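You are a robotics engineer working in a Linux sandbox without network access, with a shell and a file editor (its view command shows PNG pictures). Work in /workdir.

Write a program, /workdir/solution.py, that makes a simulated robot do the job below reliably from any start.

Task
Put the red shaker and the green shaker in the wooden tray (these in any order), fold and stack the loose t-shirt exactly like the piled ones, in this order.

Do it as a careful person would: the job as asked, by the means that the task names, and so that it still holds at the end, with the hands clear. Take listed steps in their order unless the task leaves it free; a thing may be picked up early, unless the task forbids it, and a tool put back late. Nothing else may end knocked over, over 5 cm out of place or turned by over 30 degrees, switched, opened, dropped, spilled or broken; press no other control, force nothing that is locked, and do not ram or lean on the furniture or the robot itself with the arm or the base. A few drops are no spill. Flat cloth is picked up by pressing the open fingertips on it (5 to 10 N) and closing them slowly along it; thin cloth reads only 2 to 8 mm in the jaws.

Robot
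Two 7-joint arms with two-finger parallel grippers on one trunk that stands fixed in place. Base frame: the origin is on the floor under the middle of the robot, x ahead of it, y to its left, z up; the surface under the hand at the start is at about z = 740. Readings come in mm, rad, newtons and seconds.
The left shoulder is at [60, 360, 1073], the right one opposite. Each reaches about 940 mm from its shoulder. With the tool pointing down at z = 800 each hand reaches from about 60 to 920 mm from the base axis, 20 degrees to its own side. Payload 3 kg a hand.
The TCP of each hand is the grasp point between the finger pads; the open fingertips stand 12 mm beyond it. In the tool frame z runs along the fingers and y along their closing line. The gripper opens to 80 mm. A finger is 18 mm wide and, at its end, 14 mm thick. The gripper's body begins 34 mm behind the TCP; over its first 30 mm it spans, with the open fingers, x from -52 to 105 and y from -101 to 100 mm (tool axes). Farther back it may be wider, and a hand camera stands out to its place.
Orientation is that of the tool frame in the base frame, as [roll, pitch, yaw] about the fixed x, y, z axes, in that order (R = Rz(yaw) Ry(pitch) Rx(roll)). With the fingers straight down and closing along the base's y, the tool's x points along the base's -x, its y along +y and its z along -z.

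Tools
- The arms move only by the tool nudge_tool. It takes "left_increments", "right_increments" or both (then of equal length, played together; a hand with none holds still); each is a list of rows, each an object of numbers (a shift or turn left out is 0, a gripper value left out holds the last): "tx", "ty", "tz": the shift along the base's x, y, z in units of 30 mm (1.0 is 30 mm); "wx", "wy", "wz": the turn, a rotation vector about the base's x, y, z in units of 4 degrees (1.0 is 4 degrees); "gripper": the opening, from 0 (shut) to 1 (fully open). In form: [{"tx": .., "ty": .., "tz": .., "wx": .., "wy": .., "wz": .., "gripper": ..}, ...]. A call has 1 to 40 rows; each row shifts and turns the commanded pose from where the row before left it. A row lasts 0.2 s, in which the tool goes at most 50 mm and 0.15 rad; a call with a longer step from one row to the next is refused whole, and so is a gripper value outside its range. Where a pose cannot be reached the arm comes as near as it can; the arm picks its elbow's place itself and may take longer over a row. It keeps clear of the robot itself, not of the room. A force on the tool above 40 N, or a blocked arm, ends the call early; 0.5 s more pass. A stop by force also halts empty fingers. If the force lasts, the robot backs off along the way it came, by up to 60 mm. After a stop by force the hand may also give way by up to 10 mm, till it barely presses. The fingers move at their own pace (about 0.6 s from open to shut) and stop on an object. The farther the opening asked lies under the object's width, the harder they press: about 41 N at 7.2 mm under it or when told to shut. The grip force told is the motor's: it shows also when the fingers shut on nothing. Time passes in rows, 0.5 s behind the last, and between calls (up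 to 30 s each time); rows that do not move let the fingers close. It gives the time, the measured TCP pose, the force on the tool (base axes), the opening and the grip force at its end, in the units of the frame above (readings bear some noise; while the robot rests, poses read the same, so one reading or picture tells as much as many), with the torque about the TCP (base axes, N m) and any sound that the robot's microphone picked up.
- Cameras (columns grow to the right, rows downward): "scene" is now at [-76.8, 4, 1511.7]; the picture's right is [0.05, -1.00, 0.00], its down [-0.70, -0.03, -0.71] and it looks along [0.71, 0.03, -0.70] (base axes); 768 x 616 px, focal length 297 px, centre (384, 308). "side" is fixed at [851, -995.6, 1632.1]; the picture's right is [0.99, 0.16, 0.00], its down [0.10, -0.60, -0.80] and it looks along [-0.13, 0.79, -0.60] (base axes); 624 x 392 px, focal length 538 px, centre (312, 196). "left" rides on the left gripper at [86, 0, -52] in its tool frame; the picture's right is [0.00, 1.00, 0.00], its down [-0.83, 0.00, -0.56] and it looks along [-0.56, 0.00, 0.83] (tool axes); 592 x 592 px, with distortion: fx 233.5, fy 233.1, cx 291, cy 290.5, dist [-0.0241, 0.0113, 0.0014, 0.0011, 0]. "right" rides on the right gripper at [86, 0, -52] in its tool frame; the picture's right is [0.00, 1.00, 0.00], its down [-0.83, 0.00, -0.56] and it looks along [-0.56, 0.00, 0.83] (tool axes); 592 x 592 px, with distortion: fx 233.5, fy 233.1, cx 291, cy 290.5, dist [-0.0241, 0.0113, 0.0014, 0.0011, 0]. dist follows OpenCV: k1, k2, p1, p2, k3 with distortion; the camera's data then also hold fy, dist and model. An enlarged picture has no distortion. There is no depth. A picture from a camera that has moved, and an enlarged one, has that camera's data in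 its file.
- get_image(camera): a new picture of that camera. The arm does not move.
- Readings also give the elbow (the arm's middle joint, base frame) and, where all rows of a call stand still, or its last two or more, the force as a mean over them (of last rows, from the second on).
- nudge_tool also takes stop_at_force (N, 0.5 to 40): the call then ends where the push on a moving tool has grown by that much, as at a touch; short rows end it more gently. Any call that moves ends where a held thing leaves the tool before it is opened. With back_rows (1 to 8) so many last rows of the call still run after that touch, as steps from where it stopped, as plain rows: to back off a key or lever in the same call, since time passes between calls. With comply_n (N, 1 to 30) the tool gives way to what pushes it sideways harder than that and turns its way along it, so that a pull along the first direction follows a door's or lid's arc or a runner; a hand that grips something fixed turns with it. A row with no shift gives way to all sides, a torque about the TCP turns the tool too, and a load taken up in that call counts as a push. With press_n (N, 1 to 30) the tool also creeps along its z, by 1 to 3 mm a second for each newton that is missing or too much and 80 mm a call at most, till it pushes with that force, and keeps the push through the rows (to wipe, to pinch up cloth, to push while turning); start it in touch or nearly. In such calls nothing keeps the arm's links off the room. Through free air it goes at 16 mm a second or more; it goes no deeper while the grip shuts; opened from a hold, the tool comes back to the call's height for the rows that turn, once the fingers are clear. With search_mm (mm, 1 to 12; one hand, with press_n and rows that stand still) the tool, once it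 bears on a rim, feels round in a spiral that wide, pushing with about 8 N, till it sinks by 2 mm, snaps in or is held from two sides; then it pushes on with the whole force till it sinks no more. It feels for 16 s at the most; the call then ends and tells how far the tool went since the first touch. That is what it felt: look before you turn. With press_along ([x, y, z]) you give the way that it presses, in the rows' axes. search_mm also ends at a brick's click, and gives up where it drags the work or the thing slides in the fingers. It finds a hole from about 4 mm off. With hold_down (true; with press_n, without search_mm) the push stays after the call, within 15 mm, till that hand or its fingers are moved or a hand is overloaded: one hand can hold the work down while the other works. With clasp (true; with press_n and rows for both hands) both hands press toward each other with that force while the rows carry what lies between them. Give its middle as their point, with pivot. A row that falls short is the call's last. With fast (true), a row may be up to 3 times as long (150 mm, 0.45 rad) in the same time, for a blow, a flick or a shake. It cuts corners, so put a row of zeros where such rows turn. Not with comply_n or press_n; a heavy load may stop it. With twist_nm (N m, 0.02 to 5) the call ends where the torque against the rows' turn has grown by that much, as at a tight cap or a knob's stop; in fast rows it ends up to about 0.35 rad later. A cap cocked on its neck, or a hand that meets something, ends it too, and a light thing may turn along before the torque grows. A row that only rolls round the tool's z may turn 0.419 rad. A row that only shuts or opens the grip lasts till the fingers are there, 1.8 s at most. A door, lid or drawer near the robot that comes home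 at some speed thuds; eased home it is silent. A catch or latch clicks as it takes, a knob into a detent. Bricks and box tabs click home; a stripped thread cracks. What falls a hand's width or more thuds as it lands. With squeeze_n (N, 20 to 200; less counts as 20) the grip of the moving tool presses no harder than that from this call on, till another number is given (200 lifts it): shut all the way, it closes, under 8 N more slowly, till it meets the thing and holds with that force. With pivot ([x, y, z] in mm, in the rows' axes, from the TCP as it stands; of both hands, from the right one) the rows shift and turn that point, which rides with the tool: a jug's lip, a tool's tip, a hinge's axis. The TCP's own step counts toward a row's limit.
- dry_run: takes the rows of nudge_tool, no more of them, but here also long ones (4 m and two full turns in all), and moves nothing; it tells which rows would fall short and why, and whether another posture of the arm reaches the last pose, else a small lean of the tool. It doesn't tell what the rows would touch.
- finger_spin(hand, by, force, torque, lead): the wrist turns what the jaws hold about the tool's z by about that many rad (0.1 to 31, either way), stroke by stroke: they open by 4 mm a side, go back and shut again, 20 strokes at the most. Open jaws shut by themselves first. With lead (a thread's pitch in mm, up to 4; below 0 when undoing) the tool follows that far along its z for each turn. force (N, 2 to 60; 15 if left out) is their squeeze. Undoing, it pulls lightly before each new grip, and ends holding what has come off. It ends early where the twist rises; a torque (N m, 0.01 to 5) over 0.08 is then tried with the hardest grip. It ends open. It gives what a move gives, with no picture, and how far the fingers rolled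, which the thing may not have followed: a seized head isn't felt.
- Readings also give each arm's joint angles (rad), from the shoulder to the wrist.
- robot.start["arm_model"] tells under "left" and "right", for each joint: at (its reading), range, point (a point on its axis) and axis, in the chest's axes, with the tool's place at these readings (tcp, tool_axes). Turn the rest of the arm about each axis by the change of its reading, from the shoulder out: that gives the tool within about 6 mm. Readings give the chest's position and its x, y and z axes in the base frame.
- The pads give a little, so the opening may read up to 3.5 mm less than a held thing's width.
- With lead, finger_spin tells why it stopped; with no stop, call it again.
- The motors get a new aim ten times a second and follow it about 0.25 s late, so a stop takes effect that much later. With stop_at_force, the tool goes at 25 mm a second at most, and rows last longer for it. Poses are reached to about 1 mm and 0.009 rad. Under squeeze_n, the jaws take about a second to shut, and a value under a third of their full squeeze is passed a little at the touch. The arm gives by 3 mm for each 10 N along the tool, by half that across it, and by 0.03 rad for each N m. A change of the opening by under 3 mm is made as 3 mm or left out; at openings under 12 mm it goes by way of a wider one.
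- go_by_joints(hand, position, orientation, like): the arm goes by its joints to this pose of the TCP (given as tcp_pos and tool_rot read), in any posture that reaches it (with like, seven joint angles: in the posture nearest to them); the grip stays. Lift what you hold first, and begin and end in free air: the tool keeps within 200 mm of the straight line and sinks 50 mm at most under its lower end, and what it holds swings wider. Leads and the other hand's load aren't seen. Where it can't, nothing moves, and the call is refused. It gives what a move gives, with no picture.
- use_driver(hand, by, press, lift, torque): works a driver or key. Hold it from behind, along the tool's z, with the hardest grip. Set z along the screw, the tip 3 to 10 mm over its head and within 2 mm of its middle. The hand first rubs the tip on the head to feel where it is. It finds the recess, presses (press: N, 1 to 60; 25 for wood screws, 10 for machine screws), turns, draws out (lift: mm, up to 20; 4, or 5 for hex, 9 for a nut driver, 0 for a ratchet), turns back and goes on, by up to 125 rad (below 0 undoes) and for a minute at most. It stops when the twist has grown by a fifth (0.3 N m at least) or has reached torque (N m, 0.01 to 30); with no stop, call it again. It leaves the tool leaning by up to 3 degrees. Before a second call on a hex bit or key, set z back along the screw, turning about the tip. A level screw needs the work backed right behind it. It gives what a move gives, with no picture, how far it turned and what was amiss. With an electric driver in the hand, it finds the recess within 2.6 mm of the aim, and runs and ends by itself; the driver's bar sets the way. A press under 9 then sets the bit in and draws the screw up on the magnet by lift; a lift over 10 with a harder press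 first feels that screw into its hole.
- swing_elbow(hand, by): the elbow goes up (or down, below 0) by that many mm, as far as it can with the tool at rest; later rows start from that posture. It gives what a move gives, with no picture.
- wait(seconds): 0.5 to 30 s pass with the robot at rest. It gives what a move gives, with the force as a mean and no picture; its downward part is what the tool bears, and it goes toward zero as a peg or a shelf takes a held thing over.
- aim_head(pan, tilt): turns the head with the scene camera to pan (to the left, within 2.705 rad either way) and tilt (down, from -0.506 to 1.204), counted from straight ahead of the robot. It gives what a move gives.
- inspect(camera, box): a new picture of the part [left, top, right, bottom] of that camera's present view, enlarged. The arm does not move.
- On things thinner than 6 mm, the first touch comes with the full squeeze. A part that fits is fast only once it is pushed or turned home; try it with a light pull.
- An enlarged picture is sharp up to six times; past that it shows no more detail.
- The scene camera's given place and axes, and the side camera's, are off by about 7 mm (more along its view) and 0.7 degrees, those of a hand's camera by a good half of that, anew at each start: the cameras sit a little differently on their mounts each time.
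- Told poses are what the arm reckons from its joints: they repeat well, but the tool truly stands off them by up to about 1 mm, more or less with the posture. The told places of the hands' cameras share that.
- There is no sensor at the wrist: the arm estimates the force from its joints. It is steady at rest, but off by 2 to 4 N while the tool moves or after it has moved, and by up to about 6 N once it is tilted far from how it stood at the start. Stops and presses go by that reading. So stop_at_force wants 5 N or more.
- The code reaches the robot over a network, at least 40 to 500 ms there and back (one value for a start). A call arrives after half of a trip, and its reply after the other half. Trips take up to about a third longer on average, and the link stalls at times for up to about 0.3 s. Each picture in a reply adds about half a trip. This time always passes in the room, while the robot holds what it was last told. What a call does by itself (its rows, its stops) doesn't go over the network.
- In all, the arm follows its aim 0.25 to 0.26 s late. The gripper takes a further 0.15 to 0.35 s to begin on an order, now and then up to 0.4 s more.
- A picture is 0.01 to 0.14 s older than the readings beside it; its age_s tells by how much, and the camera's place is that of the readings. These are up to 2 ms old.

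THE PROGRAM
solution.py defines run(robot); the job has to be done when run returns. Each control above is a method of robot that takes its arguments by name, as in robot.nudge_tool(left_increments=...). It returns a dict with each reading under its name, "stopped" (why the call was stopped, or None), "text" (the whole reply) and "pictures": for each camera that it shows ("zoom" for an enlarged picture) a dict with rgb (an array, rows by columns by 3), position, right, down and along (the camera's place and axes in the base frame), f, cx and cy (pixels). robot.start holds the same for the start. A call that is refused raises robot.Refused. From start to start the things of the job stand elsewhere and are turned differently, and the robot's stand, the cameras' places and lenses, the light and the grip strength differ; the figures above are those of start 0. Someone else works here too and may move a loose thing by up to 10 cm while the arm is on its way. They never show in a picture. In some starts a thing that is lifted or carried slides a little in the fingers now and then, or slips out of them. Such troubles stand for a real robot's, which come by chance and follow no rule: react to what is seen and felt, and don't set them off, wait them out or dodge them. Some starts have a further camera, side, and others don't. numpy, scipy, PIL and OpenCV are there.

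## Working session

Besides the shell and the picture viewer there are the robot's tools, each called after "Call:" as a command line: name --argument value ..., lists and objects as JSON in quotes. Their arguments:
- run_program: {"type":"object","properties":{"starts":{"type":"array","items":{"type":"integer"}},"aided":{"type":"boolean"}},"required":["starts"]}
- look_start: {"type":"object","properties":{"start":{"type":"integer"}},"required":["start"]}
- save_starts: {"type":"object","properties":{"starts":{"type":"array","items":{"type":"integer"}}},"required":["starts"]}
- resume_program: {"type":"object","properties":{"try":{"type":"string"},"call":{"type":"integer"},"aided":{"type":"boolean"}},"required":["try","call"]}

Start 0 reads:
t: 0.0
left_tcp_pos: [486.5, 233.0, 1006.3]
left_tool_rot: [3.142, 0.0, -3.14]
left_wrist_force: [0.0, 0.0, 0.0]
left_wrist_torque: [0.0, 0.0, 0.0]
left_opening: 79.9
left_finger_force: 0.1
left_joint angles: [0.162, -0.223, 0.127, 2.498, 0.037, 0.866, 0.262]
left_elbow: [68.1, 348.0, 1399.0]
right_tcp_pos: [499.9, -220.1, 1070.3]
right_tool_rot: [-3.14, 0.0, 3.142]
right_wrist_force: [0.0, 0.0, 0.0]
right_wrist_torque: [0.0, 0.0, 0.0]
right_opening: 79.9
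right_finger_force: 0.1
right_joint angles: [0.164, -0.257, 0.136, 2.354, 0.038, 1.044, 0.278]
right_elbow: [57.0, -348.9, 1398.9]
chest position: [-0.2, -0.1, 1073.0]
chest axes: [[1.0, 0.0004, 0.0], [-0.0004, 1.0, 0.0], [0.0, 0.0, 1.0]]
head pan, tilt: [0.045, 0.782]
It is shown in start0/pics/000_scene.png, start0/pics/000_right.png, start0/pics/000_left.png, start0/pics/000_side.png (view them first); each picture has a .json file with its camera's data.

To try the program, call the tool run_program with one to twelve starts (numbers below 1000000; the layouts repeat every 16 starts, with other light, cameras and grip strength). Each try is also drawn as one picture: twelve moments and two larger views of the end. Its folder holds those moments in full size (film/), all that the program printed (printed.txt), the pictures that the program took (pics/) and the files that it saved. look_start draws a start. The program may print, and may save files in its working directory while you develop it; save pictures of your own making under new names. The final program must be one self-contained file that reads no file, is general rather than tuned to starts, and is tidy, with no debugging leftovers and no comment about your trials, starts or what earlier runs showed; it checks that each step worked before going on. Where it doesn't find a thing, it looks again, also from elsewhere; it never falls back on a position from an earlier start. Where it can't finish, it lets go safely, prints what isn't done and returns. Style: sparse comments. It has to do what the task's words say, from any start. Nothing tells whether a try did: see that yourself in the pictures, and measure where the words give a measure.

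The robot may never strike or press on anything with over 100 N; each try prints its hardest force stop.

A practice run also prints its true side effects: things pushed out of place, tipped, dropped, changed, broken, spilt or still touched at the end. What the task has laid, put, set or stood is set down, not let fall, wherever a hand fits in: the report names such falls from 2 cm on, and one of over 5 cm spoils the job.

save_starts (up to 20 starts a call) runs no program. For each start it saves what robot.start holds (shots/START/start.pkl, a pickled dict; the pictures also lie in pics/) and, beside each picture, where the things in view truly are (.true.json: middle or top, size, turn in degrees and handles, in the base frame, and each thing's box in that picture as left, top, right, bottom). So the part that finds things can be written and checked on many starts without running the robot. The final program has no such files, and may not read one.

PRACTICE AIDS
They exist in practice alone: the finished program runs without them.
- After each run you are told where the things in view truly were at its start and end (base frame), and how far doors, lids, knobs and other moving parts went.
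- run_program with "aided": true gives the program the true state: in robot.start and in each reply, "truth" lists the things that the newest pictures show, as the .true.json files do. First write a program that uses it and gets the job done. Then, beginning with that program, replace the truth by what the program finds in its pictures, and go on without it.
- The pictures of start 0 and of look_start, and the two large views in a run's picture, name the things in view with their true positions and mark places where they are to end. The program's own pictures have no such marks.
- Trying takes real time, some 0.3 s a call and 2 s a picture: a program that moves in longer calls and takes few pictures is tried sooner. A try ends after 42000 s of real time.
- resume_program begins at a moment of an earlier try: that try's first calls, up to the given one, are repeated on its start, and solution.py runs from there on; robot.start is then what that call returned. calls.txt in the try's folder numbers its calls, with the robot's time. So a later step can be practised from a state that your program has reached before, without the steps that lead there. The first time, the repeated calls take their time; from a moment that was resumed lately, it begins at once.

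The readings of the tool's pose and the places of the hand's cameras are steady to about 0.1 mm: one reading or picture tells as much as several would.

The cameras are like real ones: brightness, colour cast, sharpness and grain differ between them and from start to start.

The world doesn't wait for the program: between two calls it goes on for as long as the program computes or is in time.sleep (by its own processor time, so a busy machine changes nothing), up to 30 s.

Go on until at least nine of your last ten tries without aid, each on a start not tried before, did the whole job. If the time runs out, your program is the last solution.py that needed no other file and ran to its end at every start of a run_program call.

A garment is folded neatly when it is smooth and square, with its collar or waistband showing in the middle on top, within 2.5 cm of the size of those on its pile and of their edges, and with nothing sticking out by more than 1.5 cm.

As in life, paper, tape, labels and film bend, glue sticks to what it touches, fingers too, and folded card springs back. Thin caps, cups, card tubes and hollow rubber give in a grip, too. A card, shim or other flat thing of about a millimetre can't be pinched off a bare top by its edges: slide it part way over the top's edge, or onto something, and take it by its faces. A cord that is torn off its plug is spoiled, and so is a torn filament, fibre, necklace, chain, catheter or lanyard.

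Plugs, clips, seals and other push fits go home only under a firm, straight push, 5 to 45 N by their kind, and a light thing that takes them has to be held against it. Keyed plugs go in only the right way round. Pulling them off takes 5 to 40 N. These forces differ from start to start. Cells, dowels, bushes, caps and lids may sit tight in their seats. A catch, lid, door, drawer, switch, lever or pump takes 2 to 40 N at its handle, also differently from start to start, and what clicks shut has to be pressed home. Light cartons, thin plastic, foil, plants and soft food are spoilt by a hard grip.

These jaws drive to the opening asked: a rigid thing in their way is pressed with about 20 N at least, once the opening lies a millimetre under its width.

```bash
cd /workdir; ls -laR . | head -50; cat start0/pics/*.json; nproc; free -g; python3 -V; pip list 2>/dev/null
```

```text
.:
total 16
drwxr-xr-x  4 agent agent 4096 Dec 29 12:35 .
drwxr-xr-x 22 root  root  4096 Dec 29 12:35 ..
drwxr-xr-x  2 agent agent 4096 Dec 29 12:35 pics
drwxr-xr-x  3 agent agent 4096 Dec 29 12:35 start0

./pics:
total 8
drwxr-xr-x 2 agent agent 4096 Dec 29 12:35 .
drwxr-xr-x 4 agent agent 4096 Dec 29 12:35 ..

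./start0:
total 12
drwxr-xr-x 3 agent agent 4096 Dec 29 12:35 .
drwxr-xr-x 4 agent agent 4096 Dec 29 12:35 ..
drwxr-xr-x 2 agent agent 4096 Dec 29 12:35 pics

./start0/pics:
total 1972
drwxr-xr-x 2 agent agent   4096 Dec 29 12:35 .
drwxr-xr-x 3 agent agent   4096 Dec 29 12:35 ..
-rw-r--r-- 1 agent agent    271 Jan  1  1970 000_left.json
-rw-r--r-- 1 agent agent 425693 Jan  1  1970 000_left.png
-rw-r--r-- 1 agent agent    273 Jan  1  1970 000_right.json
-rw-r--r-- 1 agent agent 437121 Jan  1  1970 000_right.png
-rw-r--r-- 1 agent agent    192 Jan  1  1970 000_scene.json
-rw-r--r-- 1 agent agent 722361 Jan  1  1970 000_scene.png
-rw-r--r-- 1 agent agent    194 Jan  1  1970 000_side.json
-rw-r--r-- 1 agent agent 402359 Jan  1  1970 000_side.png
{"position": [400.0, 233.9, 1058.3], "right": [-0.0021, 1.0, 0.0007], "down": [0.8263, 0.0013, 0.5632], "along": [0.5632, 0.0017, -0.8263], "f": 233.5, "cx": 291.0, "cy": 290.5, "fy": 233.1, "dist": [-0.0241, 0.0113, 0.0014, 0.0011, 0], "model": "radial", "age_s": 0.041}{"position": [414.2, -220.6, 1121.8], "right": [-0.001, 1.0, -0.0008], "down": [0.8264, 0.0013, 0.5631], "along": [0.5631, -0.0001, -0.8264], "f": 233.5, "cx": 291.0, "cy": 290.5, "fy": 233.1, "dist": [-0.0241, 0.0113, 0.0014, 0.0011, 0], "model": "radial", "age_s": 0.045}{"position": [-76.8, 4.0, 1511.7], "right": [0.0462, -0.9989, 0.0], "down": [-0.7035, -0.0325, -0.71], "along": [0.7092, 0.0328, -0.7042], "f": 296.8, "cx": 384.0, "cy": 308.0, "age_s": 0.033}{"position": [851.0, -995.6, 1632.1], "right": [0.9872, 0.1597, 0.0], "down": [0.0966, -0.5973, -0.7962], "along": [-0.1272, 0.786, -0.605], "f": 538.5, "cx": 312.0, "cy": 196.0, "age_s": 0.084}2
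               total        used        free      shared  buff/cache   available
Mem:               3           0           3           0           0           3
Swap:              0           0           0
Python 3.13.15
```

View /workdir/start0/pics/000_scene.png

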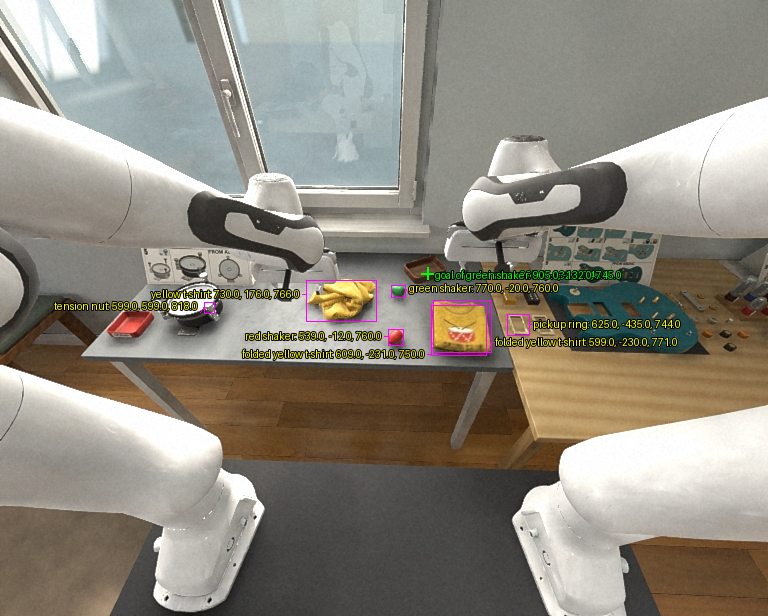

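View /workdir/start0/pics/000_right.png

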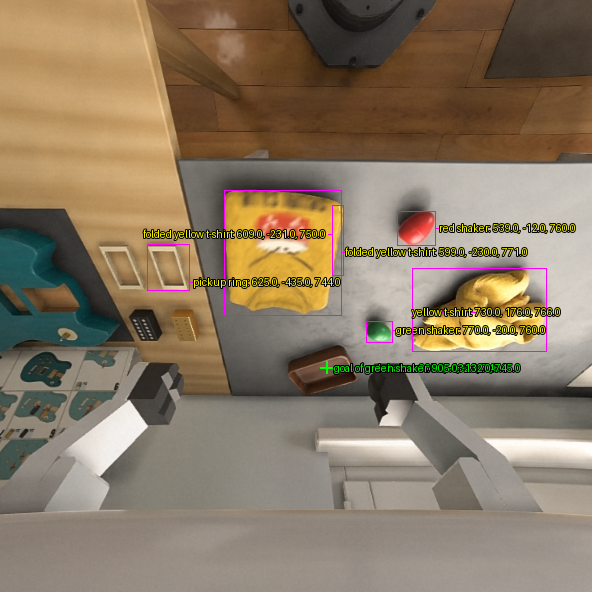

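View /workdir/start0/pics/000_left.png

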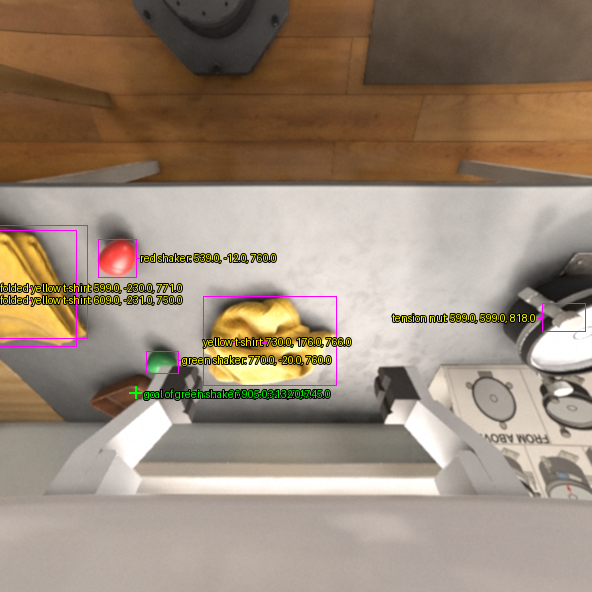

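View /workdir/start0/pics/000_side.png

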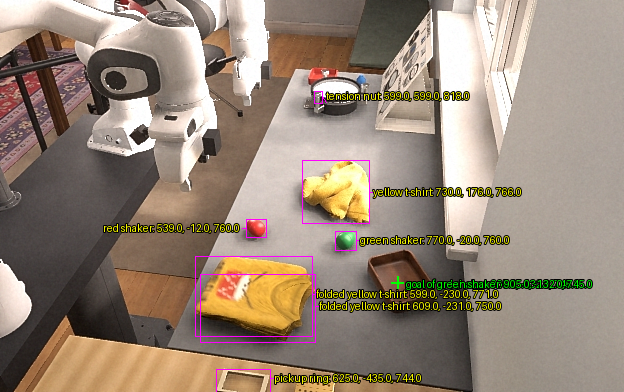

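Call:
save_starts --starts '[0,1,2,3,4,5,6,7,8,9,10,11,12,13,14,15]'

```text
shots/0: start.pkl, pics/000_scene.true.json, pics/000_right.true.json, pics/000_left.true.json, pics/000_side.true.json
shots/1: start.pkl, pics/000_scene.true.json, pics/000_right.true.json, pics/000_left.true.json, pics/000_side.true.json
shots/2: start.pkl, pics/000_scene.true.json, pics/000_right.true.json, pics/000_left.true.json, pics/000_side.true.json
shots/3: start.pkl, pics/000_scene.true.json, pics/000_right.true.json, pics/000_left.true.json, pics/000_side.true.json
shots/4: start.pkl, pics/000_scene.true.json, pics/000_right.true.json, pics/000_left.true.json, pics/000_side.true.json
shots/5: start.pkl, pics/000_scene.true.json, pics/000_right.true.json, pics/000_left.true.json, pics/000_side.true.json
shots/6: start.pkl, pics/000_scene.true.json, pics/000_right.true.json, pics/000_left.true.json, pics/000_side.true.json
shots/7: start.pkl, pics/000_scene.true.json, pics/000_right.true.json, pics/000_left.true.json, pics/000_side.true.json
shots/8: start.pkl, pics/000_scene.true.json, pics/000_right.true.json, pics/000_left.true.json, pics/000_side.true.json
shots/9: start.pkl, pics/000_scene.true.json, pics/000_right.true.json, pics/000_left.true.json, pics/000_side.true.json
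shots/10: start.pkl, pics/000_scene.true.json, pics/000_right.true.json, pics/000_left.true.json, pics/000_side.true.json
shots/11: start.pkl, pics/000_scene.true.json, pics/000_right.true.json, pics/000_left.true.json, pics/000_side.true.json
shots/12: start.pkl, pics/000_scene.true.json, pics/000_right.true.json, pics/000_left.true.json, pics/000_side.true.json
shots/13: start.pkl, pics/000_scene.true.json, pics/000_right.true.json, pics/000_left.true.json, pics/000_side.true.json
shots/14: start.pkl, pics/000_scene.true.json, pics/000_right.true.json, pics/000_left.true.json, pics/000_side.true.json
shots/15: start.pkl, pics/000_scene.true.json, pics/000_right.true.json, pics/000_left.true.json, pics/000_side.true.json
```

```bash
cd /workdir; ls shots/0 shots/0/pics; cat shots/0/pics/000_scene.true.json; echo; python3 -c "
import pickle
s=pickle.load(open('shots/0/start.pkl','rb'))
for k,v in s.items():
    if k=='pictures':
        for c,p in v.items(): print(c,{a:(b if a!='rgb' else b.shape) for a,b in p.items()})
    else: print(k,':',v)
"; python3 -c "
import numpy, scipy, cv2, PIL; print(numpy.__version__, scipy.__version__, cv2.__version__, PIL.__version__)"; python3 -c "import matplotlib"; python3 -c "import skimage"; which gcc g++ cc
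```

```text
shots/0:
pics
start.pkl

shots/0/pics:
000_left.json
000_left.png
000_left.true.json
000_right.json
000_right.png
000_right.true.json
000_scene.json
000_scene.png
000_scene.true.json
000_side.json
000_side.png
000_side.true.json
{"time_s": 0.0, "things": [{"name": "red shaker", "centre": [539.0, -12.0, 760.0], "size": [42.0, 42.0, 55.0], "yaw": 141.0, "tilt": 97, "foot_top_z": [736.0, 785.0], "box": [388, 329, 403, 345]}, {"name": "shaker tray", "top": [905.0, -132.0, 745.0], "size": [140.0, 100.0], "yaw": -62.0}, {"name": "green shaker", "centre": [770.0, -20.0, 760.0], "size": [42.0, 42.0, 55.0], "yaw": 61.0, "tilt": 97, "foot_top_z": [736.0, 785.0], "box": [391, 285, 405, 297]}, {"name": "yellow t-shirt", "centre": [730.0, 176.0, 766.0], "corners": [[624.0, 226.0, 745.0], [658.0, 107.0, 771.0], [816.0, 73.0, 747.0], [778.0, 280.0, 748.0]], "top_z": 813.0, "own_corners": [[747.0, 167.0, 741.0], [721.0, 229.0, 741.0], [704.0, 268.0, 745.0], [786.0, 95.0, 741.0]], "lies_open": 0.24, "neck": [745.0, 290.0, 741.0], "box": [306, 280, 376, 321]}, {"name": "folded yellow t-shirt", "centre": [599.0, -230.0, 771.0], "size": [189.0, 229.0, 21.0], "yaw": -94.0, "tilt": 0, "foot_top_z": [761.0, 782.0], "box": [433, 300, 491, 352]}, {"name": "folded yellow t-shirt", "centre": [609.0, -231.0, 750.0], "size": [189.0, 229.0, 21.0], "yaw": -97.0, "tilt": 0, "foot_top_z": [738.0, 762.0], "box": [431, 305, 486, 355]}, {"name": "pickup ring", "centre": [625.0, -435.0, 744.0], "size": [48.0, 90.0, 8.0], "yaw": -90.0, "tilt": 0, "foot_top_z": [740.0, 748.0], "box": [507, 314, 529, 335]}, {"name": "tension nut", "centre": [599.0, 599.0, 818.0], "size": [26.0, 26.0, 35.0], "yaw": -90.0, "tilt": 0, "foot_top_z": [800.0, 835.0], "box": [204, 302, 214, 313]}]}
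stopped : None
text : t: 0.0
left_tcp_pos: [486.5, 233.0, 1006.3]
left_tool_rot: [3.142, 0.0, -3.14]
left_wrist_force: [0.0, 0.0, 0.0]
left_wrist_torque: [0.0, 0.0, 0.0]
left_opening: 79.9
left_finger_force: 0.1
left_joint angles: [0.162, -0.223, 0.127, 2.498, 0.037, 0.866, 0.262]
left_elbow: [68.1, 348.0, 1399.0]
right_tcp_pos: [499.9, -220.1, 1070.3]
right_tool_rot: [-3.14, 0.0, 3.142]
right_wrist_force: [0.0, 0.0, 0.0]
right_wrist_torque: [0.0, 0.0, 0.0]
right_opening: 79.9
right_finger_force: 0.1
right_joint angles: [0.164, -0.257, 0.136, 2.354, 0.038, 1.044, 0.278]
right_elbow: [57.0, -348.9, 1398.9]
chest position: [-0.2, -0.1, 1073.0]
chest axes: [[1.0, 0.0004, 0.0], [-0.0004, 1.0, 0.0], [0.0, 0.0, 1.0]]
head pan, tilt: [0.045, 0.782]
t : 0.0
left_tcp_pos : [486.5, 233.0, 1006.3]
left_tool_rot : [3.142, 0.0, -3.14]
left_wrist_force : [0.0, 0.0, 0.0]
left_wrist_torque : [0.0, 0.0, 0.0]
left_opening : 79.9
left_finger_force : 0.1
left_joint angles : [0.162, -0.223, 0.127, 2.498, 0.037, 0.866, 0.262]
left_elbow : [68.1, 348.0, 1399.0]
right_tcp_pos : [499.9, -220.1, 1070.3]
right_tool_rot : [-3.14, 0.0, 3.142]
right_wrist_force : [0.0, 0.0, 0.0]
right_wrist_torque : [0.0, 0.0, 0.0]
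right_opening : 79.9
right_finger_force : 0.1
right_joint angles : [0.164, -0.257, 0.136, 2.354, 0.038, 1.044, 0.278]
right_elbow : [57.0, -348.9, 1398.9]
chest position : [-0.2, -0.1, 1073.0]
chest axes : [[1.0, 0.0004, 0.0], [-0.0004, 1.0, 0.0], [0.0, 0.0, 1.0]]
head pan, tilt : [0.045, 0.782]
scene {'position': array([ -76.8,    4. , 1511.7]), 'right': array([ 0.0462, -0.9989,  0.    ]), 'down': array([-0.7035, -0.0325, -0.71  ]), 'along': array([ 0.7092,  0.0328, -0.7042]), 'f': 296.8, 'cx': 384.0, 'cy': 308.0, 'age_s': 0.033, 'rgb': (616, 768, 3)}
right {'position': array([ 414.2, -220.6, 1121.8]), 'right': array([-1.e-03,  1.e+00, -8.e-04]), 'down': array([0.8264, 0.0013, 0.5631]), 'along': array([ 5.631e-01, -1.000e-04, -8.264e-01]), 'f': 233.5, 'cx': 291.0, 'cy': 290.5, 'fy': 233.1, 'dist': array([-0.0241,  0.0113,  0.0014,  0.0011,  0.    ]), 'model': 'radial', 'age_s': 0.045, 'rgb': (592, 592, 3)}
left {'position': array([ 400. ,  233.9, 1058.3]), 'right': array([-2.1e-03,  1.0e+00,  7.0e-04]), 'down': array([0.8263, 0.0013, 0.5632]), 'along': array([ 0.5632,  0.0017, -0.8263]), 'f': 233.5, 'cx': 291.0, 'cy': 290.5, 'fy': 233.1, 'dist': array([-0.0241,  0.0113,  0.0014,  0.0011,  0.    ]), 'model': 'radial', 'age_s': 0.041, 'rgb': (592, 592, 3)}
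side {'position': array([ 851. , -995.6, 1632.1]), 'right': array([0.9872, 0.1597, 0.    ]), 'down': array([ 0.0966, -0.5973, -0.7962]), 'along': array([-0.1272,  0.786 , -0.605 ]), 'f': 538.5, 'cx': 312.0, 'cy': 196.0, 'age_s': 0.084, 'rgb': (392, 624, 3)}
arm_model : {'left': {'at': [0.16162, -0.22288, 0.12706, 2.49704, 0.03683, 0.86551, 0.2625], 'range': [[-2.86234, 2.86234], [-1.72788, 1.72788], [-2.86234, 2.86234], [0.10472, 3.03687], [-2.86234, 2.86234], [-0.57596, 3.12414], [-3.64774, 2.07694]], 'point': [[60.0, 360.0, 0.0], [60.0, 360.0, 0.0], [-8.9, 371.2, 308.2], [68.1, 348.1, 326.3], [401.5, 255.6, 140.3], [401.5, 255.6, 140.3], [486.5, 232.8, 33.3]], 'axis': [[0.0, 0.0, -1.0], [0.161, 0.987, 0.0], [0.2182, -0.0356, -0.9753], [0.2816, 0.9591, 0.028], [-0.7358, 0.1972, 0.6478], [0.2588, 0.9659, -0.0001], [-0.0004, 0.0002, 1.0]], 'slides': [False, False, False, False, False, False, False], 'tcp': [486.6, 232.8, -66.7], 'tool_axes': [[-1.0, -0.0008, -0.0004], [-0.0008, 1.0, -0.0002], [0.0004, -0.0002, -1.0]]}, 'right': {'at': [0.16406, -0.25744, 0.13683, 2.35375, 0.03857, 1.04336, 0.27698], 'range': [[-2.86234, 2.86234], [-1.72788, 1.72788], [-2.86234, 2.86234], [0.10472, 3.03687], [-2.86234, 2.86234], [-0.57596, 3.12414], [-3.64774, 2.07694]], 'point': [[60.0, -360.0, 0.0], [60.0, -360.0, 0.0], [-19.4, -373.1, 305.6], [56.8, -349.1, 326.4], [415.0, -244.1, 204.3], [415.0, -244.1, 204.3], [499.7, -220.2, 97.3]], 'axis': [[0.0, 0.0, 1.0], [-0.1634, 0.9866, 0.0], [-0.2511, -0.0416, 0.9671], [-0.2921, 0.9558, -0.0347], [0.8312, 0.2357, -0.5035], [-0.2737, 0.9618, -0.0015], [0.0002, -0.0015, -1.0]], 'slides': [False, False, False, False, False, False, False], 'tcp': [499.7, -220.3, -2.7], 'tool_axes': [[-1.0, -0.0002, -0.0002], [-0.0002, 1.0, -0.0015], [0.0002, -0.0015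, -1.0]]}}
2.3.5 1.16.1 4.12.0 12.3.0Traceback (most recent call last):
  File "<string>", line 1, in <module>
    import matplotlib
ModuleNotFoundError: No module named 'matplotlib'
Traceback (most recent call last):
  File "<string>", line 1, in <module>
    import skimage
ModuleNotFoundError: No module named 'skimage'
which: no gcc in (/usr/local/sbin:/usr/local/bin:/usr/sbin:/usr/bin:/sbin:/bin)
which: no g++ in (/usr/local/sbin:/usr/local/bin:/usr/sbin:/usr/bin:/sbin:/bin)
which: no cc in (/usr/local/sbin:/usr/local/bin:/usr/sbin:/usr/bin:/sbin:/bin)
```

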